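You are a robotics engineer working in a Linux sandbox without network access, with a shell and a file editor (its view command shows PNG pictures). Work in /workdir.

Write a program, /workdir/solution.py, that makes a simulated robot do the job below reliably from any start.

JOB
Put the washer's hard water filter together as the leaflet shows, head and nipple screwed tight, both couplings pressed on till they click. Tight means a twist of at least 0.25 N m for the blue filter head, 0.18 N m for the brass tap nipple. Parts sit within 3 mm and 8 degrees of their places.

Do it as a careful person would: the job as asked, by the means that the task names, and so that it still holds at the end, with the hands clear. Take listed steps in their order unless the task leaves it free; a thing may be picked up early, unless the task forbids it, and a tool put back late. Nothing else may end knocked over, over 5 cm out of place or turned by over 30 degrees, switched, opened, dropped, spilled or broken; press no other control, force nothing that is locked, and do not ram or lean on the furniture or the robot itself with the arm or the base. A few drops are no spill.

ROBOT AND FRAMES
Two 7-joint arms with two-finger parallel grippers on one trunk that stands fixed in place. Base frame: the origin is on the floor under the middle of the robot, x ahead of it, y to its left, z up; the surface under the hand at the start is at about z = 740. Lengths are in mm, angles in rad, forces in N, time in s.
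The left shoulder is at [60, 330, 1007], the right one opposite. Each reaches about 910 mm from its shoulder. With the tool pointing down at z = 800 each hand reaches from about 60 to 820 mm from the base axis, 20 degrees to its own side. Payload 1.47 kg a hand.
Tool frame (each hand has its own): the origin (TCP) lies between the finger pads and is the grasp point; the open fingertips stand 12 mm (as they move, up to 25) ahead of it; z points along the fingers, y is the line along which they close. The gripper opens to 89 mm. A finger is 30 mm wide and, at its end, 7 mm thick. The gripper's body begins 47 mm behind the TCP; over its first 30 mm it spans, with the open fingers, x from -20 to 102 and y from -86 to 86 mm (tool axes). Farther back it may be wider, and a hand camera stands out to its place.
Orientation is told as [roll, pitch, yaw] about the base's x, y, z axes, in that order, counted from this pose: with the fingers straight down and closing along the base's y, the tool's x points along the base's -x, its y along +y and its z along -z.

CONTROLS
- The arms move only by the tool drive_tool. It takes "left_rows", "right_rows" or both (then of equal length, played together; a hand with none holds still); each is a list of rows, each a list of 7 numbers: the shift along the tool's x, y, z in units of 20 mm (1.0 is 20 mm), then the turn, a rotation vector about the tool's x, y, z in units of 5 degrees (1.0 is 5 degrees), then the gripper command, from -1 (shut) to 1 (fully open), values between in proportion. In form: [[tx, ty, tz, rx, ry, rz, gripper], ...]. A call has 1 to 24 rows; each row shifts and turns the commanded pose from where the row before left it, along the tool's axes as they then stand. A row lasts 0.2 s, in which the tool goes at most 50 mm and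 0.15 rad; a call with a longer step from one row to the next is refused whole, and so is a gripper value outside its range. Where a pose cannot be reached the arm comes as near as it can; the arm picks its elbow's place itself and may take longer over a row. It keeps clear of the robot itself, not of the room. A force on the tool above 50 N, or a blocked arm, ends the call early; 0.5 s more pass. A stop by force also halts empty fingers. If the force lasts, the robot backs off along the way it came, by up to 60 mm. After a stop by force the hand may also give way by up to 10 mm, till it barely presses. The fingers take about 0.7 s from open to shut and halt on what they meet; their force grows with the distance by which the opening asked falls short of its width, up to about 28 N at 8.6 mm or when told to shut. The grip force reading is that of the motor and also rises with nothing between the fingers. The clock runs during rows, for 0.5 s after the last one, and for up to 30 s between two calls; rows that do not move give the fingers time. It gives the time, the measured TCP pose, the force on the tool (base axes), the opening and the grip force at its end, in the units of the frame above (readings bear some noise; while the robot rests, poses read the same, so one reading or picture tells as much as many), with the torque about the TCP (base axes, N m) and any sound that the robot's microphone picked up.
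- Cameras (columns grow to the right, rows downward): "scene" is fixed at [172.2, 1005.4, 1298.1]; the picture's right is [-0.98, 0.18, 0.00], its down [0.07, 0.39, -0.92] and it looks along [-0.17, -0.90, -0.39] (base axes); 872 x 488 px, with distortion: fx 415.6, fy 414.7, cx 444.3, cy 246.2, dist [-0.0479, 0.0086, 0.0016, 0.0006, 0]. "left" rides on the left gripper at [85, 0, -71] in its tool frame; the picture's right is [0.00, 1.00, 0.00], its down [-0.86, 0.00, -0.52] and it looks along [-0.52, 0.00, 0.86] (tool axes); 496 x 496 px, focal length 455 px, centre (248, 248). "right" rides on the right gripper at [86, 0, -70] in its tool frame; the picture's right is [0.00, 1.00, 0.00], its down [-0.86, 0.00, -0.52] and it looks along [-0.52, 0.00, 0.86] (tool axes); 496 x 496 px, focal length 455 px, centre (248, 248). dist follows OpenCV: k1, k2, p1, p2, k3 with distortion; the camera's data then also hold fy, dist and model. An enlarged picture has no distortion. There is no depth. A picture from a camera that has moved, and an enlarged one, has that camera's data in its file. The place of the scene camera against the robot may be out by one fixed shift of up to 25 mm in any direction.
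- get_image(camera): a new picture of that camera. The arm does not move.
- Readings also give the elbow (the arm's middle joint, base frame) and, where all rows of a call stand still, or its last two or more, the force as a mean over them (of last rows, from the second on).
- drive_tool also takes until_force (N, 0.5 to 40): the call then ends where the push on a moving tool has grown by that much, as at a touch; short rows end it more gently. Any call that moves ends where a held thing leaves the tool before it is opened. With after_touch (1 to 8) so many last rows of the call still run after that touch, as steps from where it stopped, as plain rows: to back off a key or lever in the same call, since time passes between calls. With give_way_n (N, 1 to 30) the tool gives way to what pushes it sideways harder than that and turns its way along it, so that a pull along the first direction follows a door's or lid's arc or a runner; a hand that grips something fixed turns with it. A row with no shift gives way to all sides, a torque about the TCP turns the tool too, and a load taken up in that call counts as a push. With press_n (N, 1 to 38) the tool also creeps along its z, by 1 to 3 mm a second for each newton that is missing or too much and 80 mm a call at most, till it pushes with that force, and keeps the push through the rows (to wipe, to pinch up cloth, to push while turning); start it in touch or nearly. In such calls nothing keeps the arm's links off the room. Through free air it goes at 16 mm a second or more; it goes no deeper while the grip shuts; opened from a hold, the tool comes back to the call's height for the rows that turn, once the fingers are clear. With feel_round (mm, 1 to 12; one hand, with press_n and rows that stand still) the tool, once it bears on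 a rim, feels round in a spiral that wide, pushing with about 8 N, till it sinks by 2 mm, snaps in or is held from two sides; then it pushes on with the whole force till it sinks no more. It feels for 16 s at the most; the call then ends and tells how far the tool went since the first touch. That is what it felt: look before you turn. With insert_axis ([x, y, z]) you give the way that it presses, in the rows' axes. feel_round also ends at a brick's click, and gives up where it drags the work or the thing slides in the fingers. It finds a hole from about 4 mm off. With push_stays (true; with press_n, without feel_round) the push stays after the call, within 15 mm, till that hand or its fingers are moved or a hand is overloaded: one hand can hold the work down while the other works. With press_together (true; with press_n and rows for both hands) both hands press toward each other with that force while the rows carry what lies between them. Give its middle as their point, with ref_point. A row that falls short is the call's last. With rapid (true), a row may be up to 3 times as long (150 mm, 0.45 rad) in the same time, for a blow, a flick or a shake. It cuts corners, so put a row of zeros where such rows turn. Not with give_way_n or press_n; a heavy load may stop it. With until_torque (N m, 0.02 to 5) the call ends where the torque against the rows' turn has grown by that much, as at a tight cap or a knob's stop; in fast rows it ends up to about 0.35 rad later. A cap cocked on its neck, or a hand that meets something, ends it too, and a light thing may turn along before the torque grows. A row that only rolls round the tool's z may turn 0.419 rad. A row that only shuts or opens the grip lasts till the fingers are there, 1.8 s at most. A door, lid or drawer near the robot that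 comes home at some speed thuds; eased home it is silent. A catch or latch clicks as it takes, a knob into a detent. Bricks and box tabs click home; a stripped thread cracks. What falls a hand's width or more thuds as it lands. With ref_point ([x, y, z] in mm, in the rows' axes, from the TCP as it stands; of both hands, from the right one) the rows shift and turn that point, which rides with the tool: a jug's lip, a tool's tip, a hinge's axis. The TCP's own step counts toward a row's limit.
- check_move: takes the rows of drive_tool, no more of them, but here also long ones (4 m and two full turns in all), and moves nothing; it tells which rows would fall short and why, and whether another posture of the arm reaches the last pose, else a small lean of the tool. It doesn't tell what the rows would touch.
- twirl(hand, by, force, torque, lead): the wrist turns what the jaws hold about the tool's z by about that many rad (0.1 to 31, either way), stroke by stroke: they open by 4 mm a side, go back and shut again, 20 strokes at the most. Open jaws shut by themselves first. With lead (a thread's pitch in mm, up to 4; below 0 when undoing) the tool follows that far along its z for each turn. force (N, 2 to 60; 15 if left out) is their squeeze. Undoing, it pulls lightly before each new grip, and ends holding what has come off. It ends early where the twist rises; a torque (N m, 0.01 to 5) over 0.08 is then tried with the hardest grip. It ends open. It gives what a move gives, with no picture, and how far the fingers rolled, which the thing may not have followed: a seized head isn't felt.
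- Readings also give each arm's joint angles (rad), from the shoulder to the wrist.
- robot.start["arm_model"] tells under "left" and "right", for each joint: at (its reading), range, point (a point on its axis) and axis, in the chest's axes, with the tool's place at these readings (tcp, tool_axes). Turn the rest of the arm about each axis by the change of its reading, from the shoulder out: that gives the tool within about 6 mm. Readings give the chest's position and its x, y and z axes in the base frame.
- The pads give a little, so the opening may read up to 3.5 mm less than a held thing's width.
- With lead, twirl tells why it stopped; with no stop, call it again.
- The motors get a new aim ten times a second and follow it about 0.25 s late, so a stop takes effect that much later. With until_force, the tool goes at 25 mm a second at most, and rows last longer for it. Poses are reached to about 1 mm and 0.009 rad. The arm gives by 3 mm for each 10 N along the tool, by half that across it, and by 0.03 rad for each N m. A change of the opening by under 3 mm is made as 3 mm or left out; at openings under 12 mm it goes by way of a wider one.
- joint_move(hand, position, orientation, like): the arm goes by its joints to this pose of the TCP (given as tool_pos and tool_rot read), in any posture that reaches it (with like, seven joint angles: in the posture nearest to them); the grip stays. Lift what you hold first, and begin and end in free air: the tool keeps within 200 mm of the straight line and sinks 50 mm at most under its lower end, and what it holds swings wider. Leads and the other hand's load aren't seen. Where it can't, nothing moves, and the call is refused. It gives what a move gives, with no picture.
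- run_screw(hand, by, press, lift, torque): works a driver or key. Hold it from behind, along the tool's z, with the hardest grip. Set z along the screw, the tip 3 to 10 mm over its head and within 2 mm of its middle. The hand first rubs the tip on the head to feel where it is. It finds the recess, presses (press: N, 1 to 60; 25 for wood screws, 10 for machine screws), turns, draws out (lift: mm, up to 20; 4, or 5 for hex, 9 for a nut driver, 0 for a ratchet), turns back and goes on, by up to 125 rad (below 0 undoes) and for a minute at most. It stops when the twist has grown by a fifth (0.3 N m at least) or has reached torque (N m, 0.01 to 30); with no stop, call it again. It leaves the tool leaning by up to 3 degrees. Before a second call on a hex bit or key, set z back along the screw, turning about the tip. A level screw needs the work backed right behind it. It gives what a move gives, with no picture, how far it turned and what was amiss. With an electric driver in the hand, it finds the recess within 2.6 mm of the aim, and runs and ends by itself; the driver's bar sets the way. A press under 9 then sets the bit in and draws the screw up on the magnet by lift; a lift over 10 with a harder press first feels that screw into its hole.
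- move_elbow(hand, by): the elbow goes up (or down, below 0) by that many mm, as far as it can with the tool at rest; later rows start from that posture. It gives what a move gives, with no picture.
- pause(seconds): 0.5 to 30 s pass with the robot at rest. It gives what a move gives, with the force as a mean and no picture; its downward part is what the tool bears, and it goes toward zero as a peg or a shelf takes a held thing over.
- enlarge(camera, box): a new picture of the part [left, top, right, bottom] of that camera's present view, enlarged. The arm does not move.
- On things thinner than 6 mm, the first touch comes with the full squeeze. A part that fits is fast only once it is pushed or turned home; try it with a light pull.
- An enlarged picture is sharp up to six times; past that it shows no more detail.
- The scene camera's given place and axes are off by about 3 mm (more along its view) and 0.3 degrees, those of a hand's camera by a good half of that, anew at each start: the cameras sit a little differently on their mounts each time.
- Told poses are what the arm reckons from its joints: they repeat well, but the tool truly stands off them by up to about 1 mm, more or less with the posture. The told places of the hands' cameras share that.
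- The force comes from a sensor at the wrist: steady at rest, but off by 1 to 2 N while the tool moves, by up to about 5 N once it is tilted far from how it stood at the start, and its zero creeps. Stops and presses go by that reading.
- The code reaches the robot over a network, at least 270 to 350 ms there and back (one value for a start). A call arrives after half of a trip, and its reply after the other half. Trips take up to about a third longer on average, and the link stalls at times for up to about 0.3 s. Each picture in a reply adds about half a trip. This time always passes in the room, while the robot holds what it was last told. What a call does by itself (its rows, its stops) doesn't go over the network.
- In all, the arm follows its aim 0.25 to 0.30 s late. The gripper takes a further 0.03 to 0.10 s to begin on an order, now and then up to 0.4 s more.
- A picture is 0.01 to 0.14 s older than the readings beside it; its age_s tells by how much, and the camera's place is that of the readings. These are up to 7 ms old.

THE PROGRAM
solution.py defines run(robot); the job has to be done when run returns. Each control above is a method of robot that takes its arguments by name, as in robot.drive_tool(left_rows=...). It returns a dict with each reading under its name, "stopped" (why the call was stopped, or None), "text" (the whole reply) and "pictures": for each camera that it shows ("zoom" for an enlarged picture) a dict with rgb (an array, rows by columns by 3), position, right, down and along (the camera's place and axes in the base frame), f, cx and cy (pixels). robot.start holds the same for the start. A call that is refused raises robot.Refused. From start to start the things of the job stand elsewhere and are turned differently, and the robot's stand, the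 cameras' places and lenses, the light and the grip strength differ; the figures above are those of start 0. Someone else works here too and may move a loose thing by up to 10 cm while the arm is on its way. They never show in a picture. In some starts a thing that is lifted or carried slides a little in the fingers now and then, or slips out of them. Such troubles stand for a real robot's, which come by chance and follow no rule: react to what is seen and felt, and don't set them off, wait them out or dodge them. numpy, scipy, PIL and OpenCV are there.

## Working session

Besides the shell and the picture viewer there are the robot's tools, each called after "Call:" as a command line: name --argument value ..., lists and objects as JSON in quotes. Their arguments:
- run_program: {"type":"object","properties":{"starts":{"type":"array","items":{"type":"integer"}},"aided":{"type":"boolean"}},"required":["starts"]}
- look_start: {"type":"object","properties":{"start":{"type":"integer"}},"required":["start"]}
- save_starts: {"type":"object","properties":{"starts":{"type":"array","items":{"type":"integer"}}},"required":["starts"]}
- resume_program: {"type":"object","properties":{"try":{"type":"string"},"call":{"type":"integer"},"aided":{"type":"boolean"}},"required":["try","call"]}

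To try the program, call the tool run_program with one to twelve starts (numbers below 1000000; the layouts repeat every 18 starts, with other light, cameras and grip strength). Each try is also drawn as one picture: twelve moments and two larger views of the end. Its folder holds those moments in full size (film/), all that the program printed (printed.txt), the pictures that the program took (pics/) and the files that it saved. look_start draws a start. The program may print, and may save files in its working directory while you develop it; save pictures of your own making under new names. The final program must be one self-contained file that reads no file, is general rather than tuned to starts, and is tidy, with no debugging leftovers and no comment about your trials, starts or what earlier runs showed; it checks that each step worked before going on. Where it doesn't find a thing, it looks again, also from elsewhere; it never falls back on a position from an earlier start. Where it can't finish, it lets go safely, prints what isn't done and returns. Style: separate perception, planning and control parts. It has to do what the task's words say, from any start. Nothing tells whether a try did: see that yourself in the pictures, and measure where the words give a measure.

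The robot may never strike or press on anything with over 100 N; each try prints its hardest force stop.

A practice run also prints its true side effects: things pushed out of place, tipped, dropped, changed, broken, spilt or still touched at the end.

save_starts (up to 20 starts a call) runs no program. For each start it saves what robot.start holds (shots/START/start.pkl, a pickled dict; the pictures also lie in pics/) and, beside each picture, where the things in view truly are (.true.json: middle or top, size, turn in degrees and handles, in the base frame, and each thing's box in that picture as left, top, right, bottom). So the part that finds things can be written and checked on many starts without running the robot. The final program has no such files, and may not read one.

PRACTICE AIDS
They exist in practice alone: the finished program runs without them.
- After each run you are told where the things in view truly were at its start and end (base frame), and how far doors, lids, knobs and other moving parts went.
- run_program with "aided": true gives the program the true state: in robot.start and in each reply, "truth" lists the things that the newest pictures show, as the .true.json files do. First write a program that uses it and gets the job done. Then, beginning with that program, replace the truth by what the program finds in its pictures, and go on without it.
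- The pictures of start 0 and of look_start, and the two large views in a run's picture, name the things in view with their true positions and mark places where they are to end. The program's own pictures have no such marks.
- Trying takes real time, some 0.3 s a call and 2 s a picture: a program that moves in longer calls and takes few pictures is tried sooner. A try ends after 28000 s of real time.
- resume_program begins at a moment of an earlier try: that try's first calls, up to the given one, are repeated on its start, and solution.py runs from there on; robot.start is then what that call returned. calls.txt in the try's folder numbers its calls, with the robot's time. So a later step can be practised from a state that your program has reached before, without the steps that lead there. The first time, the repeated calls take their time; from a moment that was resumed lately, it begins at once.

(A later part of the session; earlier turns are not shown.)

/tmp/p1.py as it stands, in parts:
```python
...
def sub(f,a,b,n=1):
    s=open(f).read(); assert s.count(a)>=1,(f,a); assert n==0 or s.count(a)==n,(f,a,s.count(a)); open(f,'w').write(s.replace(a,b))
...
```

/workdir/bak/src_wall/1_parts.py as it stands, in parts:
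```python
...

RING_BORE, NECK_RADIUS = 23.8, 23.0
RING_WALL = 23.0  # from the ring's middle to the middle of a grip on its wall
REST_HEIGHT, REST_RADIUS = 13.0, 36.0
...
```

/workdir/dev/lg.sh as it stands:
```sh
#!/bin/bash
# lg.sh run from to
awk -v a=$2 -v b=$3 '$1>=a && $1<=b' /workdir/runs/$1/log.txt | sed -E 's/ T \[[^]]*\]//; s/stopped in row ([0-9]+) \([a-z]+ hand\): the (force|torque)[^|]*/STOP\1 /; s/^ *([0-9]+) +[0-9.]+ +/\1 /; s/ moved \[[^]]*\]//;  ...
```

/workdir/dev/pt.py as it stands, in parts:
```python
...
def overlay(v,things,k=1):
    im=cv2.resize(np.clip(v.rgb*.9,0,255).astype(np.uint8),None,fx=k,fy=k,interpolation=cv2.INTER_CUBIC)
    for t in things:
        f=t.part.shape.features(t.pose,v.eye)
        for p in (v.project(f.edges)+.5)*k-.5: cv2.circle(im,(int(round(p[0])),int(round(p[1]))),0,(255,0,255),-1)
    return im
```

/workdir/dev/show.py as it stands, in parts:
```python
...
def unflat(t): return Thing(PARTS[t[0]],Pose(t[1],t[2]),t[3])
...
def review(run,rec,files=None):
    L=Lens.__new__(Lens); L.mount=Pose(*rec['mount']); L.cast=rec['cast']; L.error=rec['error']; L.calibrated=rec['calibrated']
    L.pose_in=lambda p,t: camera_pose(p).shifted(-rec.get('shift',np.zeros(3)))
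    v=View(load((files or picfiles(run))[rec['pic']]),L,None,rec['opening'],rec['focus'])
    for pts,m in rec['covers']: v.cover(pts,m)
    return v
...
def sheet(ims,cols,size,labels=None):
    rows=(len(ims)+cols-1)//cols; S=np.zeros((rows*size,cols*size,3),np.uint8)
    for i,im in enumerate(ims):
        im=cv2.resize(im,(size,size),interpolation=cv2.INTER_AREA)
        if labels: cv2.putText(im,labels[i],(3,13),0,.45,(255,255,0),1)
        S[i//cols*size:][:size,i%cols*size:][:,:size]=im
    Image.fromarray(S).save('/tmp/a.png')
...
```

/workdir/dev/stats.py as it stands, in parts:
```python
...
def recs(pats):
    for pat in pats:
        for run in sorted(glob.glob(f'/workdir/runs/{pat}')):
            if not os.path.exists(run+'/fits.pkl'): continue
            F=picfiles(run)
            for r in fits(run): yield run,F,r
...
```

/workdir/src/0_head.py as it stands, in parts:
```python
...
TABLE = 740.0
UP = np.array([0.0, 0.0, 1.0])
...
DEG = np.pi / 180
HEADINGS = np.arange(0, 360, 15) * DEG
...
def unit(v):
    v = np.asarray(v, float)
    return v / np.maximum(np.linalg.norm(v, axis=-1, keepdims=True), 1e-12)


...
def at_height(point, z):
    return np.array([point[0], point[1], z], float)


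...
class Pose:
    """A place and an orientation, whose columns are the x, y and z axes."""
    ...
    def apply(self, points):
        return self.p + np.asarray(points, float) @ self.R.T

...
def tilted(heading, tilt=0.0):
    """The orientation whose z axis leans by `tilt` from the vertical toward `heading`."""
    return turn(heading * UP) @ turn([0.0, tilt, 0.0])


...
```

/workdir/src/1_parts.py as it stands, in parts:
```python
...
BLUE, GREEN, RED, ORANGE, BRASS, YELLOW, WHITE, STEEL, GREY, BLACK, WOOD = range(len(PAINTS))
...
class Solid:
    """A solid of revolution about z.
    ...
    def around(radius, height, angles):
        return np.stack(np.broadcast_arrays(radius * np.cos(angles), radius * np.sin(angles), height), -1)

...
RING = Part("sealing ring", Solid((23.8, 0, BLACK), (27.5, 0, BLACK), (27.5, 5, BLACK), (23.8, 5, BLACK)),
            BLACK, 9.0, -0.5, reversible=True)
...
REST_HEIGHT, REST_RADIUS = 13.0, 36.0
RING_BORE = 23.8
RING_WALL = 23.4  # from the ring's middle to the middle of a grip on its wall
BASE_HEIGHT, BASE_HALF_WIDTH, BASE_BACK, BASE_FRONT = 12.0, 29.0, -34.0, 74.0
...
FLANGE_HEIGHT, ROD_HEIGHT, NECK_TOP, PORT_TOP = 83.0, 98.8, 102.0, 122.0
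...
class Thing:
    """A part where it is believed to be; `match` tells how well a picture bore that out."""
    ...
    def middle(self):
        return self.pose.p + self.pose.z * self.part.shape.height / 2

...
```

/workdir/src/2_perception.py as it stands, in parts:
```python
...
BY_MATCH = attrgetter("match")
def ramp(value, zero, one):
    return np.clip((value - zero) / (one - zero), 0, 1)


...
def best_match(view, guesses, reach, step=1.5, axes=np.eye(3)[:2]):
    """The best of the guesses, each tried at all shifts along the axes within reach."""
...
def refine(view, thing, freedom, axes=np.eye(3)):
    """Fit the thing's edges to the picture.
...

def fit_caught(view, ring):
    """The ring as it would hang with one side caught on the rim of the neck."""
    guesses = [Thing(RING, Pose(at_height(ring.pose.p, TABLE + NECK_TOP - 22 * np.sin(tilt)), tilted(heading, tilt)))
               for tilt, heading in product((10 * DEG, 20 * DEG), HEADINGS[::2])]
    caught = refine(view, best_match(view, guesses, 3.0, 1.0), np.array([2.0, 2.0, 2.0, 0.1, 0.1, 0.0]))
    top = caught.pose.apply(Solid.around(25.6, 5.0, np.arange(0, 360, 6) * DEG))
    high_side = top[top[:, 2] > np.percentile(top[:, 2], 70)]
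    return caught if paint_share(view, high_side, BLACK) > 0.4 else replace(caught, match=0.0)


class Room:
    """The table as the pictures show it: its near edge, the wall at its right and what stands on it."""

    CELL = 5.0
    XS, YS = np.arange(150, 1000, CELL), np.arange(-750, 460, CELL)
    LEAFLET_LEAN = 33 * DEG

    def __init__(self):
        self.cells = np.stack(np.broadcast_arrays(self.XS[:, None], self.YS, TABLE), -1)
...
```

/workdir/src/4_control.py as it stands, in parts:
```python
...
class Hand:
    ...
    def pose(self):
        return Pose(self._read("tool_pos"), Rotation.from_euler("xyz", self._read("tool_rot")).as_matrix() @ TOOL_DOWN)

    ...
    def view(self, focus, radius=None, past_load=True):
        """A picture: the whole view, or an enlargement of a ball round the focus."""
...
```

```bash
cd /workdir; for f in runs/029_start*/log.txt runs/031_*/log.txt; do echo "$f $(grep -c TROUBLE $f) $(grep END $f)"; grep TROUBLE $f | sed -E 's/ +[0-9.]+ TROUBLE [A-Za-z]+//; s/^ +//' | tr '\n' ';' | cut -c1-400; echo; done | grep -v '^$' | sed 's/runs\///; s/\/log.txt//'
```

```text
029_start39 1  383  923.8 END 10 cpu 73
307 the yellow coupling is not where it was;
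029_start40 11  479 1117.0 END 9 cpu 92
33 stopped in row 3 (right hand): the held thing left the tool; the commanded pose is now the measured one;44 the fingers missed the filter bowl;48 the filter bowl is not where it was;264 the tap nipple has slipped;426 the grey coupling is not on its seat;439 ;444 the fingers missed the grey coupling;452 the fingers missed the grey coupling;460 the fingers missed the grey coupling;468 the fingers 
029_start41 14  581 1327.7 END 5 cpu 149
35 the filter bowl has slipped;181 the fingers missed the sealing ring;204 the filter bowl is not where it was;238 the filter bowl is nowhere to be seen;272 the filter bowl is nowhere to be seen;306 the filter bowl is nowhere to be seen;340 the filter bowl is nowhere to be seen;374 the filter bowl is nowhere to be seen;408 the filter bowl is nowhere to be seen;442 the filter bowl is nowhere to be 
029_start42 2  389  909.1 END 10 cpu 84
90 the fingers missed the white cartridge;94 the white cartridge is not where it was;
029_start43 0  372  932.2 END 10 cpu 75
029_start44 2  383  910.0 END 10 cpu 71
184 stopped (right hand): the arm was blocked (forearm on something outside); the commanded pose is now the measured one;270 stopped (right hand): the arm was blocked; the commanded pose is now the measured one;
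029_start45 2  404  940.5 END 10 cpu 73
32 the fingers missed the filter bowl;36 the filter bowl is not where it was;
029_start46 10  420  987.2 END 8 cpu 77
189 stopped (right hand): the arm was blocked (forearm on something outside); the commanded pose is now the measured one;225 the fingers missed the screen washer;229 the screen washer is not where it was;286 stopped (right hand): the arm was blocked (forearm on something outside); the commanded pose is now the measured one;352 the yellow coupling does not show clearly in the hand;364 the yellow co
029_start47 3  408  977.6 END 10 cpu 72
166 the fingers missed the sealing ring;176 the fingers missed the sealing ring;319 no clear way for the right hand;
029_start48 1  388  945.5 END 10 cpu 82
172 the filter head has slipped;
029_start54 0  404  954.2 END 10 cpu 75
029_start56 0  371  856.1 END 10 cpu 67
031_start100 0  486 1111.1 END 10 cpu 81
031_start103 9  335  700.0 END 4 cpu 79
173 the sealing ring has slipped;186 the sealing ring has slipped;207 the sealing ring sat askew;218 the sealing ring has slipped;261 the fingers missed the sealing ring;269 the sealing ring is not on its seat;307 the fingers missed the sealing ring;319 the fingers missed the sealing ring;333 the fingers missed the sealing ring;
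031_start104 1  449 1040.7 END 10 cpu 82
192 no clear way for the right hand;
031_start105 0  481 1077.4 END 10 cpu 78
031_start106 5  451 1078.1 END 10 cpu 77
173 no clear way for the right hand;184 the fingers missed the sealing ring;195 the fingers missed the sealing ring;206 the fingers missed the sealing ring;404 no clear way for the right hand;
031_start107 1  389  937.9 END 10 cpu 75
32 the filter bowl is not where it was;
031_start109 0  392  905.9 END 10 cpu 72
031_start113 2  449 1087.4 END 10 cpu 82
252 no clear way for the right hand;329 the yellow coupling has slipped;
031_start115 3  418  999.8 END 10 cpu 83
32 the fingers missed the filter bowl;36 the filter bowl is not where it was;336 the yellow coupling has slipped;
031_start117 0  377  885.8 END 10 cpu 70
031_start119 2  440 1022.6 END 10 cpu 79
69 no clear way for the left hand;326 no clear way for the right hand;
031_start98 1  406  944.9 END 10 cpu 69
325 the yellow coupling has slipped;
```

```bash
cd /workdir; W=190 dev/lg.sh 031_start113 318 340; echo; W=190 dev/lg.sh 031_start115 327 345; echo;  W=190 dev/lg.sh 031_start98 319 333
```

```text
318 L joint [259.5, 530.1, 1080.7] h-50 l0 dq0.05 F [-0.5, 0.2, -0.9] o 88.7 
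319 R joint [634.8, -144.5, 838.7] h-24 l25 dq0.01 F [-0.7, 0.9, -0.8] o 41.5 
320 R rows1 g44 [634.8, -144.6, 839.1] h-24 l25 F [-0.7, 1.0, -0.8] o 44.5 
321 recheck p86 yellow coupling m0.79 at [ 604.8 -133.1 752. ] tilt 99.9 h-23 err [-0.2 -0.1 0. ] true tilt 100
322 R rows1 g44 [631.2, -143.6, 825.9] h-23 l25 F [-0.8, 0.6, -0.7] o 44.5 
323 R rows10 g44 f5 [607.1, -133.5, 771.7] h-23 l25 F [-0.6, 0.9, -0.8] o 44.5 
324 R rows1 g15 [607.1, -133.6, 771.6] h-23 l25 F [-0.7, 0.7, -0.8] o 26.5 
325 R rows3 g15 [608.0, -133.9, 799.2] h-23 l25 F [-0.8, 1.1, -1.1] o 26.5 
326 fit_in_hand p87 yellow coupling m0.55 at [ 606.1 -132.8 780.2] tilt 99.1 h-23 err [ 0.1 -0.8 1.2] true tilt 100
326 SET_DOWN right yellow coupling@[ 640. -300. 765.5] t14 h-90
327 R joint [640.5, -281.3, 925.4] h-90 l60 dq0.04 F [2.2, 2.2, -1.3] o 25.8 
328 R joint [640.6, -282.3, 798.0] h-90 l60 dq0.05 F [2.0, 2.1, -1.8] o 25.8 
329 R rows13 g15 f3.5 [640.3, -281.4, 774.8] h-90 l60 F [2.0, 2.4, -1.1] o 15.6 stopped in row 4 (right hand): the held thing left the tool; the commanded pose is now the measured one
329 TROUBLE Trouble the yellow coupling has slipped
329 MAKE_SAFE
330 R rows1 g0 [640.6, -281.3, 775.1] h-90 l60 F [1.9, 2.2, -0.8] o 0.0 
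331 R rows6 g0 f15 [640.1, -233.8, 801.8] h-90 l60 F [2.3, 2.2, -0.8] o 0.0 
331 FIT yellow coupling
332 R rows1 g89 [640.2, -234.0, 801.8] h-90 l60 F [2.2, 2.3, -1.0] o 88.7 
333 R joint [575.7, -264.9, 1030.8] h165 l11 dq0.05 F [-0.5, 0.7, -0.4] o 88.7 
335 identify p89 yellow coupling m0.82 at [ 640.4 -349.7 752. ] tilt 102.0 h-89 err [0.4 0.3 0. ] true tilt 102
335 STATION_BOWL
335 TAKE right yellow coupling cost 2.7
336 R rows1 g44 [575.7, -264.9, 1030.6] h165 l11 F [-0.5, 0.6, -0.4] o 44.9 
337 R joint [640.5, -340.5, 842.1] h91 l0 dq0.02 F [-0.2, 1.1, -0.4] o 44.9 
338 recheck p90 yellow coupling m0.83 at [ 639.7 -350.7 752.2] tilt 101.5 h-90 err [-0.3 -0.7 0.2] true tilt 102
339 R rows1 g44 [640.1, -341.3, 827.2] h90 l0 F [-0.4, 0.8, -0.2] o 44.9 
340 R rows10 g44 f5 [640.0, -341.3, 767.2] h90 l0 F [0.0, 0.6, -0.3] o 44.9 

327 R joint [555.6, -201.4, 835.3] h90 l30 dq0.02 F [0.2, -0.1, -0.4] o 41.1 
328 R rows1 g44 [555.6, -201.8, 835.5] h90 l30 F [0.2, -0.2, -0.3] o 44.4 
329 recheck p86 yellow coupling m0.77 at [ 557.6 -244.4 752. ] tilt 100.3 h89 err [-0.4 0.6 -0. ] true tilt 100
330 R rows1 g44 [557.8, -209.7, 822.9] h89 l30 F [0.3, -0.2, -0.3] o 44.4 
331 R rows10 g44 f5 [557.4, -239.9, 771.0] h89 l30 F [0.1, -0.4, -0.1] o 44.4 
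332 R rows1 g15 [557.3, -239.7, 770.9] h89 l30 F [-0.1, -0.4, -0.4] o 26.0 
333 R rows3 g15 [557.6, -240.0, 799.4] h89 l30 F [0.0, -0.3, -0.9] o 26.0 
334 fit_in_hand p87 yellow coupling m0.51 at [ 557.3 -243.8 780.2] tilt 100.9 h89 err [-0.7 1.2 0.2] true tilt 99
334 SET_DOWN right yellow coupling@[ 560. -240. 765.5] t14 h-90
334 REFUSED joint_move right [ 560. -221.3 835. ] [-0. 57. 90.] [ 0.6 0.7 0. 1.6 -0.8 1.5 2.5] it found no way there; nothing moved
334 REFUSED joint_move right [ 560. -221.3 875. ] [-0. 57. 90.] [ 0.6 0.6 0. 1.6 -0.8 1.6 2.4] it found no way there; nothing moved
335 R joint [557.6, -240.2, 834.9] h89 l30 dq0.00 F [-0.2, 0.3, -0.6] o 26.0 
335 REFUSED joint_move right [ 560. -221.3 798.6] [-0. 57. 90.] [ 0.6 0.8 0. 1.6 -0.8 1.5 2.5] it found no way there; nothing moved
336 R joint [557.3, -236.6, 841.0] h70 l22 dq3.07 F [0.0, 0.2, 1.2] o 15.1 stopped (right hand): the held thing left the tool; the commanded pose is now the measured one
336 TROUBLE Trouble the yellow coupling has slipped
336 MAKE_SAFE
337 R rows1 g0 [557.9, -239.2, 841.7] h70 l23 F [0.2, -0.2, -0.5] o 0.0 
338 R rows6 g0 f15 [564.8, -219.7, 893.0] h70 l23 F [0.1, 0.0, -0.6] o 0.0 
338 FIT yellow coupling
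339 R rows1 g89 [564.8, -219.9, 892.7] h70 l23 F [0.1, -0.1, -0.6] o 88.7 
340 R joint [492.4, -219.6, 1030.6] h165 l11 dq0.11 F [0.3, 0.1, -0.6] o 88.7 
342 identify p89 yellow coupling m0.81 at [ 560.5 -246.7 751.9] tilt 100.4 h88 err [ 0.5 0.3 -0.1] true tilt 102
342 STATION_BOWL
342 TAKE right yellow coupling cost 3.2
343 R rows1 g44 [492.4, -219.6, 1030.6] h165 l11 F [0.4, -0.3, -0.6] o 44.9 
344 R joint [561.4, -204.5, 835.7] h88 l30 dq0.00 F [0.3, -0.2, -0.8] o 44.4 
345 recheck p90 yellow coupling m0.79 at [ 559.2 -246.7 752. ] tilt 102.1 h89 err [-0.8 0.3 0. ] true tilt 102

319 R rows7 g45 [620.4, -306.8, 841.6] h90 l10 F [0.3, 0.0, 0.6] o 44.3 
319 TAKE right yellow coupling cost 3.7
320 R joint [620.1, -238.5, 836.4] h90 l30 dq0.00 F [1.5, 1.0, 0.2] o 44.3 
321 recheck p82 yellow coupling m0.78 at [ 623.2 -278.9 751.8] tilt 102.5 h92 err [ 0.2 -0.9 -0.2] true tilt 102
322 R rows1 g45 [622.7, -244.4, 823.6] h91 l30 F [1.5, 1.2, 0.5] o 44.3 
323 R rows10 g45 f5 [622.9, -274.6, 771.2] h91 l30 F [1.4, 1.2, 0.6] o 44.3 
324 R rows1 g15 [622.9, -274.7, 771.2] h91 l30 F [1.7, 1.2, 0.4] o 26.3 
325 R rows3 g15 [622.9, -274.4, 798.8] h91 l30 F [1.6, 1.2, 0.1] o 15.5 stopped in row 3 (right hand): the held thing left the tool; the commanded pose is now the measured one
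325 TROUBLE Trouble the yellow coupling has slipped
325 MAKE_SAFE
326 R rows1 g0 [623.0, -274.3, 798.7] h91 l30 F [1.5, 1.2, 0.1] o 0.0 
327 R rows6 g0 f15 [621.9, -245.9, 847.5] h91 l30 F [1.5, 0.9, -0.1] o 0.0 
327 FIT yellow coupling
328 R rows1 g89 [622.1, -246.2, 846.4] h91 l30 F [1.5, 0.9, 0.2] o 88.9 
329 R joint [558.1, -257.7, 1031.1] h165 l11 dq0.05 F [0.8, 0.5, 0.8] o 88.9 
331 identify p84 yellow coupling m0.81 at [ 623.2 -288.1 752. ] tilt 100.9 h92 err [ 1.2 -1.1 -0. ] true tilt 102
331 STATION_BOWL
331 TAKE right yellow coupling cost 3.8
332 R rows1 g44 [558.3, -257.8, 1030.7] h165 l11 F [0.8, 0.6, 0.6] o 44.3 
333 R joint [621.8, -246.5, 835.7] h93 l30 dq0.01 F [1.6, 1.2, 0.4] o 43.9 
```

```bash
cd /workdir; grep -E "fit_height|fit_caught|black" runs/031_start103/log.txt | sed -E 's/ moved \[[^]]*\]//; s/ +/ /g' | cut -c1-130 | tail -22; cat dev/show.py; cat /tmp/r1.py
```

```text
 252 501.5 fit_caught p77 sealing ring m0.00 at [410.7 121.2 836.6] tilt 21.7 h-180 err [-49.3 -33.8 80.6] true tilt 149
 255 507.6 fit_height p79 sealing ring m0.38 at [411.7 118.6 837.3] tilt 0.8 h67 err [-48.3 -36.4 81.3] true tilt 149
 255 507.6 paint p79 black 0.12
 255 507.6 fit_caught p79 sealing ring m0.00 at [411.2 116.3 837.2] tilt 21.9 h-90 err [-48.8 -38.7 81.2] true tilt 149
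 266 530.7 fit_height p81 sealing ring m0.31 at [411.9 119. 832.4] tilt 0.4 h67 err [-48.1 -36. 76.4] true tilt 149
 266 530.7 paint p81 black 0.05
 266 530.7 fit_caught p81 sealing ring m0.00 at [412.2 122.6 836.8] tilt 25.0 h30 err [-47.8 -32.4 80.8] true tilt 149
 269 533.4 fit_height p83 sealing ring m0.32 at [412.9 119.7 832.5] tilt 0.1 h67 err [-47.1 -35.3 76.5] true tilt 149
 269 533.4 paint p83 black 0.00
 269 533.4 fit_caught p83 sealing ring m0.00 at [411.4 121.6 837.3] tilt 20.5 h60 err [-48.6 -33.4 81.3] true tilt 149
 300 619.2 fit_height p97 sealing ring m0.38 at [412.3 118.9 837.3] tilt 0.7 h67 err [-47.7 -36.1 81.3] true tilt 149
 300 619.2 paint p97 black 0.11
 300 619.2 fit_caught p97 sealing ring m0.00 at [411.7 116.6 837.3] tilt 22.2 h-90 err [-48.3 -38.4 81.3] true tilt 149
 312 642.8 fit_height p99 sealing ring m0.40 at [412.4 119. 838.1] tilt 0.3 h66 err [-47.6 -36. 82.1] true tilt 149
 312 642.8 paint p99 black 0.13
 312 642.8 fit_caught p99 sealing ring m0.00 at [411.2 121.9 837.8] tilt 21.2 h60 err [-48.8 -33.1 81.8] true tilt 149
 324 668.8 fit_height p101 sealing ring m0.31 at [413.3 119.4 832.8] tilt 0.3 h67 err [-46.7 -35.6 76.8] true tilt 149
 324 668.8 paint p101 black 0.00
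 324 668.8 fit_caught p101 sealing ring m0.00 at [411.4 121.5 837.2] tilt 20.3 h60 err [-48.6 -33.5 81.2] true tilt 149
 327 674.9 fit_height p103 sealing ring m0.38 at [412.1 118.6 837.4] tilt 0.8 h67 err [-47.9 -36.4 81.4] true tilt 149
 327 674.9 paint p103 black 0.13
 327 674.9 fit_caught p103 sealing ring m0.00 at [410.7 116.3 837.6] tilt 21.6 h-90 err [-49.3 -38.7 81.6] true tilt 149
"""show.py run pics... [-s size] [-c cols] [-n no overlay]"""
import pickle,argparse,os
exec(open('/workdir/dev/pt.py').read())
PARTS={p.name:p for p in list(globals().values()) if isinstance(p,Part)}
def picfiles(run): return [None]+[f for f in sorted(glob.glob(f'{run}/pics/*.png')) if not os.path.basename(f).startswith('000_')]
def unflat(t): return Thing(PARTS[t[0]],Pose(t[1],t[2]),t[3])
def fits(run): return pickle.load(open(run+'/fits.pkl','rb'))['fits']
def review(run,rec,files=None):
    L=Lens.__new__(Lens); L.mount=Pose(*rec['mount']); L.cast=rec['cast']; L.error=rec['error']; L.calibrated=rec['calibrated']
    L.pose_in=lambda p,t: camera_pose(p).shifted(-rec.get('shift',np.zeros(3)))
    v=View(load((files or picfiles(run))[rec['pic']]),L,None,rec['opening'],rec['focus'])
    for pts,m in rec['covers']: v.cover(pts,m)
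    return v
def world(v,rec,key='out'):
    t=unflat(rec[key]); return Thing(t.part,v.tool@t.pose,t.match) if rec['fn']=='fit_in_hand' else t
def sheet(ims,cols,size,labels=None):
    rows=(len(ims)+cols-1)//cols; S=np.zeros((rows*size,cols*size,3),np.uint8)
    for i,im in enumerate(ims):
        im=cv2.resize(im,(size,size),interpolation=cv2.INTER_AREA)
        if labels: cv2.putText(im,labels[i],(3,13),0,.45,(255,255,0),1)
        S[i//cols*size:][:size,i%cols*size:][:,:size]=im
    Image.fromarray(S).save('/tmp/a.png')
if __name__=='__main__':
    a=argparse.ArgumentParser(); a.add_argument('run'); a.add_argument('p',nargs='+'); a.add_argument('-s',type=int,default=400); a.add_argument('-c',type=int,default=4); a.add_argument('-n',action='store_true'); a=a.parse_args()
    ims=[];labs=[]; run=a.run
    for p in a.p:
        if not p.isdigit(): run=p; continue
        run=glob.glob(f'/workdir/runs/{run}')[0] if not run.startswith('/') else run
        F=picfiles(run); r=[r for r in fits(run) if r['pic']==int(p)]
        if r:
            v=review(run,r[-1],F); ims.append(overlay(v,[] if a.n else [world(v,r[-1])])); labs.append(f"p{p} {r[-1]['out'][0]} {r[-1]['out'][3]:.2f}")
        else: ims.append(load(F[int(p)])['rgb']); labs.append(f'p{p}')
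    sheet(ims,min(a.c,len(ims)),a.s,labs)
exec(open('/workdir/dev/stats.py').read().rsplit("if __name__",1)[0])
for run,F,r in recs(['021_*','022_*','024_*','029_*']):
    if r['fn']!='fit_height' or r['out'][0]!='sealing ring' or not r['truth']: continue
    try: v=review(run,r,F)
    except Exception as e: print(run,e); continue
    seat=unflat(r['thing']); a=fit_height(v,seat,*r['args']); b=fit_caught(v,seat)
    def tone(t,sel):
        P=t.pose.apply(Solid.around(25.6,5.0,np.arange(0,360,6)*DEG)); P=P[sel(P)]
        px=np.clip(np.round(v.project(P)).astype(int),0,495); return np.median(v.rgb[px[:,1],px[:,0],1])
    hi=tone(b,lambda P:P[:,2]>np.percentile(P[:,2],70)); d=lambda P:np.linalg.norm(P-v.eye,axis=1)
    near=tone(a,lambda P:d(P)<np.percentile(d(P),50))
    P=b.pose.apply(Solid.around(25.6,5.0,np.arange(0,360,6)*DEG)); P=P[P[:,2]>np.percentile(P[:,2],70)]
    print(run[-11:],r['pic'],'true',r['truth']['centre'][2],r['truth']['tilt'],f'| flat {a.match:.2f} z{a.middle[2]:.0f} | caught {b.match:.2f} z{b.middle[2]:.0f} t{b.tilt/DEG:.0f} dh{wrap(b.heading-heading_of(v.eye-b.middle))/DEG:.0f} hi {hi:.0f} near {near:.0f} black {paint_share(v,P,BLACK):.2f}')
```

```bash
cd /workdir; python3 dev/show.py 031_start106 57 59 61 63 031_start103 54 56 79 81 -s 300 -c 4 -n; cat dev/stats.py | head -20
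```

```text
import sys; sys.argv=sys.argv[:1]+sys.argv[1:]
src=open('/workdir/dev/show.py').read().split("if __name__")[0]; exec(src)
from collections import defaultdict
def recs(pats):
    for pat in pats:
        for run in sorted(glob.glob(f'/workdir/runs/{pat}')):
            if not os.path.exists(run+'/fits.pkl'): continue
            F=picfiles(run)
            for r in fits(run): yield run,F,r
def err_of(v,r,out):
    t=r['truth']
    if not t: return None
    w=Thing(out.part,v.tool@out.pose) if r['fn']=='fit_in_hand' else out
    c=np.array(t['centre'],float)
    if out.part in (BOWL,ROD,SPIGOT):
        c=c+(36 if out.part is SPIGOT else -20)*level(t['yaw']*DEG); c[2]=w.middle[2]
    return w.middle-c
if __name__=='__main__':
    S=defaultdict(list)
    for run,F,r in recs(sys.argv[1:]):
```

View /tmp/a.png

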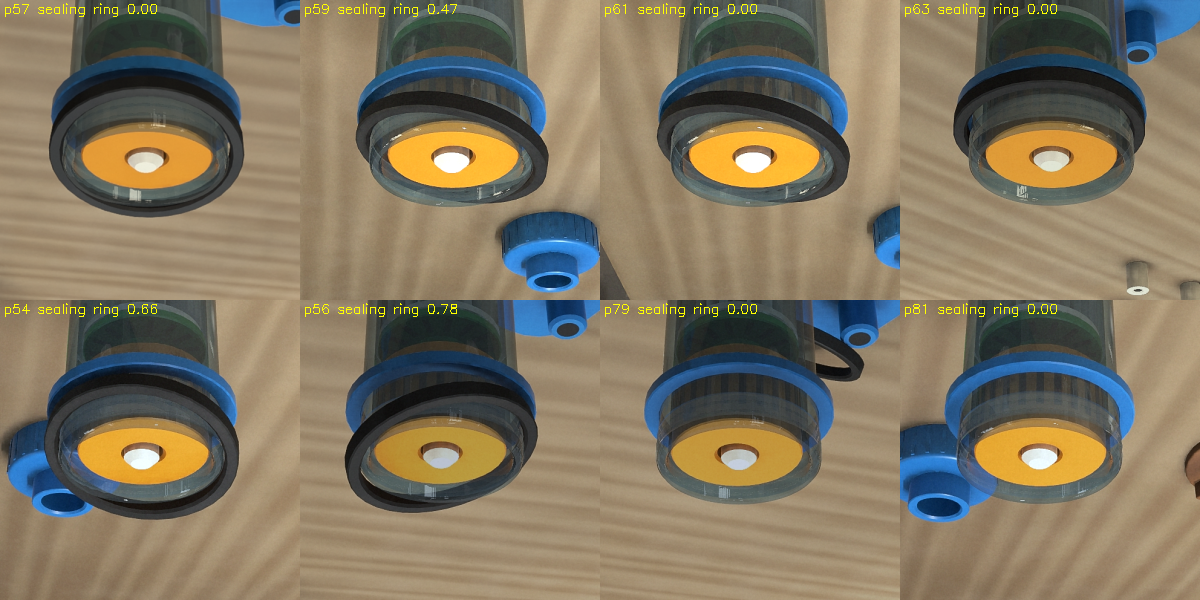

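```bash
cd /workdir; cat /tmp/p1.py | head -12; cat > /tmp/e1.py <<'EOF'
exec(open('/tmp/p1.py').read())
s=open(V).read()
a=s.index("def fit_caught"); b=s.index("class Room:")
s=s[:a]+'''def fit_ring(view, home):
    """The ring as it lies on its flange, is wedged aslant on the neck or rests on the rim."""
    across = unit(np.cross(UP, view.eye - home.middle))

    def fitted(ways, freedom):
        guesses = [Thing(RING, Pose(at_height(home.pose.p, TABLE + height), tilted(*way))) for height, *way in ways]
        ring = refine(view, best_match(view, guesses, 2.0, 1.0), np.array(freedom))
        top = ring.pose.apply(Solid.around(25.6, 5.0, np.arange(0, 360, 3) * DEG))
        aside = (top - home.pose.p) @ across
        black = np.mean([paint_share(view, top[side * aside > NECK_RADIUS], BLACK) for side in (1, -1)])
        return ring if black > 0.4 else replace(ring, match=0.0)

    aslant = [(height, heading, tilt * DEG) for height, tilt in ((90.5, 10), (93.5, 12), (94, 19), (98, 10))
              for heading in HEADINGS[::2]]
    return max(fitted([(home.pose.p[2] - TABLE, 0.0)], [1.0, 1.0, 1.0, 0.01, 0.01, 0.0]),
               fitted(aslant + [(NECK_TOP, 0.0)], [1.5, 1.5, 1.5, 0.08, 0.08, 0.0]), key=BY_MATCH)


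'''+s[b:]
open(V,'w').write(s)
sub(P,"RING_BORE = 23.8\n","RING_BORE, NECK_RADIUS = 23.8, 23.0\n")
EOF
python3 /tmp/e1.py; cat dev/pt.py | head; cat > /tmp/r1.py <<'EOF'
exec(open('/workdir/dev/stats.py').read().rsplit("if __name__",1)[0])
_ps=paint_share; B=[]
def paint_share(v,p,k):
    r=_ps(v,p,k); B.append(r); return r
for run,F,r in recs(['021_*','022_*','024_*','029_*','031_*']):
    if r['fn']!='fit_height' or r['out'][0]!='sealing ring' or not r['truth']: continue
    try: v=review(run,r,F)
    except Exception as e: print(run,e); continue
    seat=unflat(r['thing']); seat=Thing(RING,Pose(at_height(seat.pose.p,TABLE+86),seat.pose.R)); B.clear()
    b=fit_ring(v,seat); c=r['truth']['centre']
    print(run[-8:],r['pic'],'true',c[2],r['truth']['tilt'],f'| {b.match:.2f} z{b.middle[2]:.0f} t{b.tilt/DEG:.0f} h{b.heading/DEG:.0f}', ' '.join(f'{x:.1f}' for x in B))
EOF
python3 /tmp/r1.py | column -c 200
```

```text
import re
def sub(f,a,b,n=1):
    s=open(f).read(); assert s.count(a)>=1,(f,a); assert n==0 or s.count(a)==n,(f,a,s.count(a)); open(f,'w').write(s.replace(a,b))
H,P,V,L,C,J=[f'/workdir/src/{x}.py' for x in '0_head 1_parts 2_perception 3_planning 4_control 5_job'.split()]
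import json,glob,time,sys
from PIL import Image
for f in ('0_head','1_parts','2_perception'): exec(compile(open(f'/workdir/src/{f}.py').read(),f,'exec'))
np.set_printoptions(precision=2,suppress=True,linewidth=180)
def load(path):
    d=json.load(open(path.replace('.png','.json')))
    d={k:(np.array(v,float) if isinstance(v,list) else v) for k,v in d.items()}
    d['rgb']=np.array(Image.open(path).convert('RGB')); return d
_a=np.array([-.518,0,.855]); _a/=np.linalg.norm(_a); _r=np.array([0,1.,0])
MOUNT=Pose(np.array([85.,0,-71]),np.column_stack([_r,np.cross(_a,_r),_a]))bash: column: command not found
Exception ignored on flushing sys.stdout:
BrokenPipeError: [Errno 32] Broken pipe
```

```bash
cd /workdir; python3 /tmp/r1.py | sed 's/start//; s/true //' | paste - - 
```

```text
2_0 86 828.0 0 | 0.51 z828 t0 h0 1.0 0.9 0.5 0.5	2_1 54 838.0 21 | 0.40 z841 t10 h30 0.1 0.6 0.9 0.1
2_5 61 828.0 0 | 0.52 z833 t11 h150 1.0 0.9 0.6 0.5	2_8 52 837.0 13 | 0.61 z836 t13 h60 0.5 1.0 1.0 0.9
_31 65 837.0 19 | 0.66 z836 t19 h90 0.3 0.9 0.0 1.0	_31 67 828.0 0 | 0.50 z828 t0 h-0 0.9 0.9 0.5 0.5
_32 56 838.0 21 | 0.79 z837 t21 h120 0.9 0.8 0.9 0.7	_32 58 742.0 180 | 0.00 z829 t0 h-0 0.1 0.0 0.1 0.0
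_33 59 828.0 0 | 0.48 z828 t0 h-0 0.9 0.9 0.5 0.4	_34 63 838.0 17 | 0.56 z841 t10 h-90 1.0 0.2 0.2 1.0
_34 65 828.0 0 | 0.54 z833 t12 h120 1.0 0.9 0.5 0.5	_35 68 838.0 19 | 0.56 z836 t19 h30 0.2 0.8 1.0 0.9
_35 70 828.0 0 | 0.48 z827 t0 h0 0.9 0.9 0.5 0.4	_36 54 838.0 22 | 0.51 z837 t19 h30 0.0 0.9 0.0 0.9
_36 56 828.0 0 | 0.47 z833 t10 h120 1.0 0.9 0.5 0.4	_37 54 838.0 19 | 0.33 z829 t1 h0 0.1 0.9 0.0 0.6
_37 56 837.0 16 | 0.55 z836 t10 h90 0.3 1.0 1.0 0.5	_37 58 838.0 15 | 0.67 z836 t15 h90 0.4 1.0 1.0 0.9
_37 60 828.0 0 | 0.50 z827 t0 h0 1.0 0.9 0.5 0.4	_38 52 838.0 18 | 0.66 z836 t21 h90 0.5 0.8 0.8 0.8
_38 54 838.0 22 | 0.56 z837 t21 h-30 0.2 0.8 1.0 0.8	_38 56 837.0 16 | 0.49 z841 t10 h-30 0.4 0.7 0.5 0.3
_38 58 828.0 0 | 0.49 z828 t0 h-0 0.9 0.8 0.5 0.4	_39 54 828.0 0 | 0.55 z833 t12 h-180 1.0 0.9 0.6 0.4
_40 56 828.0 0 | 0.54 z832 t10 h150 1.0 1.0 0.5 0.5	_41 60 836.0 12 | 0.56 z837 t12 h30 0.4 0.9 1.0 0.9
_41 62 828.0 0 | 0.51 z828 t0 h0 0.9 0.9 0.4 0.5	_42 64 828.0 0 | 0.47 z828 t0 h0 1.0 0.9 0.5 0.5
_43 57 828.0 0 | 0.49 z833 t10 h180 1.0 0.9 0.5 0.5	_44 55 828.0 0 | 0.48 z833 t11 h150 0.9 0.9 0.6 0.4
_45 60 828.0 0 | 0.52 z833 t10 h120 0.9 1.0 0.6 0.6	_46 57 828.0 0 | 0.48 z833 t10 h90 0.9 0.8 0.5 0.4
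_47 55 828.0 0 | 0.49 z828 t0 h0 1.0 0.9 0.4 0.3	_47 57 828.0 0 | 0.49 z828 t0 h0 1.0 1.0 0.4 0.3
_47 59 828.0 0 | 0.49 z829 t0 h-0 0.9 0.9 0.5 0.5	_48 57 828.0 0 | 0.50 z827 t0 h0 0.9 0.9 0.5 0.5
_54 59 828.0 0 | 0.47 z828 t0 h-0 1.0 0.9 1.0 0.3	_56 54 828.0 0 | 0.50 z827 t0 h-0 0.9 0.9 0.5 0.4
100 57 828.0 0 | 0.49 z828 t0 h-0 0.9 0.9 0.4 0.3	103 54 837.0 15 | 0.67 z836 t18 h120 0.9 0.8 1.0 0.9
103 56 837.0 15 | 0.79 z837 t15 h120 0.7 1.0 1.0 1.0	103 58 838.0 20 | 0.76 z837 t21 h120 0.9 0.9 0.9 0.8
103 77 756.0 149 | 0.00 z829 t1 h-0 0.1 0.0 0.0 0.0	103 79 756.0 149 | 0.00 z829 t0 h0 0.1 0.1 0.0 0.0
103 81 756.0 149 | 0.00 z829 t1 h-0 0.0 0.0 0.0 0.0	103 83 756.0 149 | 0.00 z829 t0 h-0 0.1 0.0 0.0 0.0
103 97 756.0 149 | 0.00 z829 t0 h0 0.2 0.1 0.0 0.0	103 99 756.0 149 | 0.00 z829 t0 h-0 0.1 0.1 0.0 0.0
103 101 756.0 149 | 0.00 z829 t1 h-0 0.1 0.0 0.0 0.0	103 103 756.0 149 | 0.00 z829 t0 h0 0.2 0.1 0.0 0.0
104 57 828.0 0 | 0.50 z828 t0 h0 0.9 0.9 0.5 0.5	105 55 828.0 0 | 0.48 z828 t0 h-0 0.9 0.9 0.5 0.5
106 57 836.0 12 | 0.74 z836 t12 h180 1.0 0.9 1.0 0.9	106 59 836.0 11 | 0.60 z836 t11 h180 1.0 0.5 0.7 1.0
106 61 836.0 12 | 0.61 z835 t12 h180 1.0 0.5 0.9 1.0	106 63 828.0 0 | 0.50 z833 t10 h-150 1.0 1.0 0.5 0.5
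107 58 828.0 0 | 0.50 z833 t10 h150 1.0 0.9 0.7 0.4	109 53 828.0 0 | 0.51 z828 t0 h-0 0.9 0.8 0.5 0.4
113 58 828.0 0 | 0.53 z828 t0 h-0 0.9 0.8 0.4 0.4	115 58 828.0 0 | 0.51 z833 t11 h180 1.0 0.9 0.5 0.6
117 58 828.0 0 | 0.48 z833 t9 h120 0.9 0.9 0.5 0.4	119 57 828.0 0 | 0.50 z828 t0 h0 0.9 0.9 0.4 0.2
_98 54 828.0 0 | 0.47 z828 t0 h-0 1.0 0.9 0.5 0.4	
```

```bash
cd /workdir; cat > /tmp/e1.py <<'EOF'
exec(open('/tmp/p1.py').read())
sub(V,'''        black = np.mean([paint_share(view, top[side * aside > NECK_RADIUS], BLACK) for side in (1, -1)])
        return ring if black > 0.4 else replace(ring, match=0.0)
''','''        black = np.mean([paint_share(view, top[side * aside > NECK_RADIUS], BLACK) for side in (1, -1)])
        return replace(ring, match=ring.match * float(ramp(black, 0.1, 0.8)))
''')
sub(V,"ring = refine(view, best_match(view, guesses, 2.0, 1.0), np.array(freedom))","ring = refine(view, best_match(view, guesses, 3.0, 1.0), np.array(freedom))")
sub(V,"((90.5, 10), (93.5, 12), (94, 19), (98, 10))","((93.5, 12), (94.5, 16), (94.5, 21))")
EOF
python3 /tmp/e1.py; python3 /tmp/r1.py | sed 's/start//; s/true //' | awk '{ if ($3==828.0 && $7 ~ /z82/ && $6>0.44) ok++; else print } END {print ok, "home ok"}' | paste - - 
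```

```text
2_1 54 838.0 21 | 0.56 z838 t20 h30 0.2 0.8 1.0 0.9	2_8 52 837.0 13 | 0.61 z836 t13 h60 0.6 0.9 1.0 0.9
_31 65 837.0 19 | 0.28 z828 t0 h0 0.3 0.9 0.0 0.6	_32 56 838.0 21 | 0.78 z837 t23 h120 0.9 0.8 0.9 0.7
_32 58 742.0 180 | 0.00 z828 t1 h-0 0.1 0.0 0.0 0.0	_34 63 838.0 17 | 0.54 z837 t16 h-90 1.0 0.3 1.0 1.0
_35 68 838.0 19 | 0.56 z837 t19 h30 0.2 0.9 1.0 0.9	_36 54 838.0 22 | 0.32 z837 t21 h0 0.1 0.8 0.0 0.9
_37 54 838.0 19 | 0.26 z828 t0 h0 0.3 0.9 0.0 0.6	_37 56 837.0 16 | 0.53 z836 t10 h90 0.4 1.0 1.0 0.5
_37 58 838.0 15 | 0.68 z837 t16 h90 0.4 0.9 1.0 1.0	_38 52 838.0 18 | 0.66 z837 t21 h90 0.9 0.7 0.8 0.8
_38 54 838.0 22 | 0.56 z837 t21 h-30 0.2 0.8 1.0 0.8	_38 56 837.0 16 | 0.57 z837 t15 h-30 0.4 0.7 1.0 0.8
_41 60 836.0 12 | 0.56 z837 t12 h30 0.5 0.8 1.0 0.9	103 54 837.0 15 | 0.75 z837 t15 h120 0.9 0.9 1.0 0.9
103 56 837.0 15 | 0.78 z838 t15 h120 0.7 1.0 1.0 1.0	103 58 838.0 20 | 0.75 z837 t22 h120 0.9 0.9 0.9 0.8
103 77 756.0 149 | 0.00 z829 t1 h-0 0.1 0.0 0.0 0.0	103 79 756.0 149 | 0.01 z829 t0 h0 0.2 0.1 0.0 0.0
103 81 756.0 149 | 0.00 z829 t1 h-0 0.0 0.0 0.0 0.0	103 83 756.0 149 | 0.06 z829 t0 h0 0.4 0.0 0.0 0.0
103 97 756.0 149 | 0.01 z829 t0 h0 0.2 0.1 0.0 0.0	103 99 756.0 149 | 0.00 z829 t0 h-0 0.1 0.1 0.0 0.0
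103 101 756.0 149 | 0.00 z829 t1 h-0 0.1 0.0 0.0 0.0	103 103 756.0 149 | 0.01 z829 t0 h0 0.2 0.1 0.0 0.0
106 57 836.0 12 | 0.74 z836 t12 h180 1.0 0.9 1.0 0.9	106 59 836.0 11 | 0.60 z836 t11 h180 1.0 0.6 0.7 1.0
106 61 836.0 12 | 0.61 z835 t12 h180 1.0 0.6 0.9 1.0	107 58 828.0 0 | 0.44 z828 t0 h-0 1.0 0.9 0.8 0.1
33 home ok	
```

```bash
cd /workdir; cat > /tmp/r2.py <<'EOF'
exec(open('/workdir/dev/stats.py').read().rsplit("if __name__",1)[0])
ims=[]
for run,F,r in recs(['024_start31','024_start36','024_start37']):
    if r['fn']!='fit_height' or r['out'][0]!='sealing ring' or (run[-2:],r['pic']) not in (('31',65),('36',54),('37',54)): continue
    v=review(run,r,F)
    seat=unflat(r['thing']); seat=Thing(RING,Pose(at_height(seat.pose.p,TABLE+86),seat.pose.R))
    b=fit_ring(v,seat); ims.append(overlay(v,[b])); print(seat.pose.p, r['truth']['centre'], v.eye)
sheet(ims,3,350)
EOF
python3 /tmp/r2.py
```

```text
[402.57 121.85 826.  ] [403.0, 122.0, 837.0] [189.42 139.16 963.7 ]
[498.54  42.88 826.  ] [500.0, 41.0, 838.0] [408.6  234.71 960.52]
[437.42 -37.34 826.  ] [438.0, -37.0, 838.0] [226.07 -14.61 965.17]
```

View /tmp/a.png

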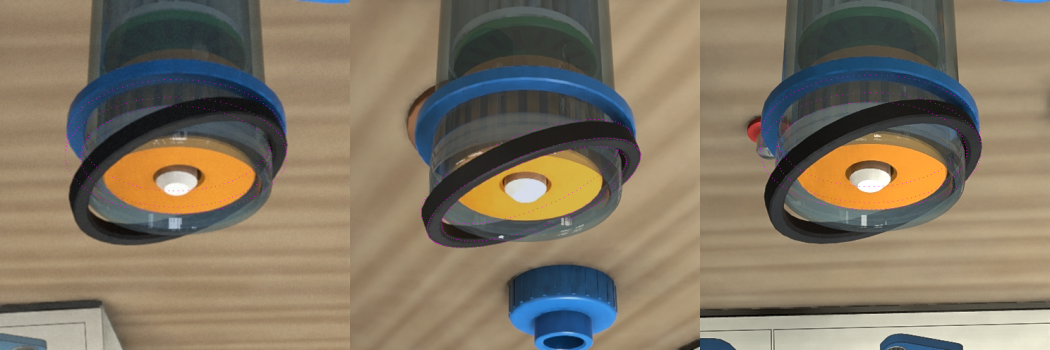

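```bash
cd /workdir; cat > /tmp/e1.py <<'EOF'
exec(open('/tmp/p1.py').read())
sub(V,'''        aside = (top - home.pose.p) @ across
        black = np.mean([paint_share(view, top[side * aside > NECK_RADIUS], BLACK) for side in (1, -1)])
''','''        top = top[np.argsort(top @ across)]
        black = np.mean([paint_share(view, flank, BLACK) for flank in (top[:15], top[-15:])])
''')
EOF
python3 /tmp/e1.py; python3 /tmp/r1.py | sed 's/start//; s/true //' | awk '{ if ($3==828.0 && $7 ~ /z82/ && $6>0.43) ok++; else if ($3>835 && $7 ~ /z83[5-9]/ && $6>0.5) c++; else if ($3<800 && $6<0.1) b++; else print } END {print ok, "home ok", c, "caught ok", b, "bare ok"}'
```

```text
34 home ok 20 caught ok 9 bare ok
```

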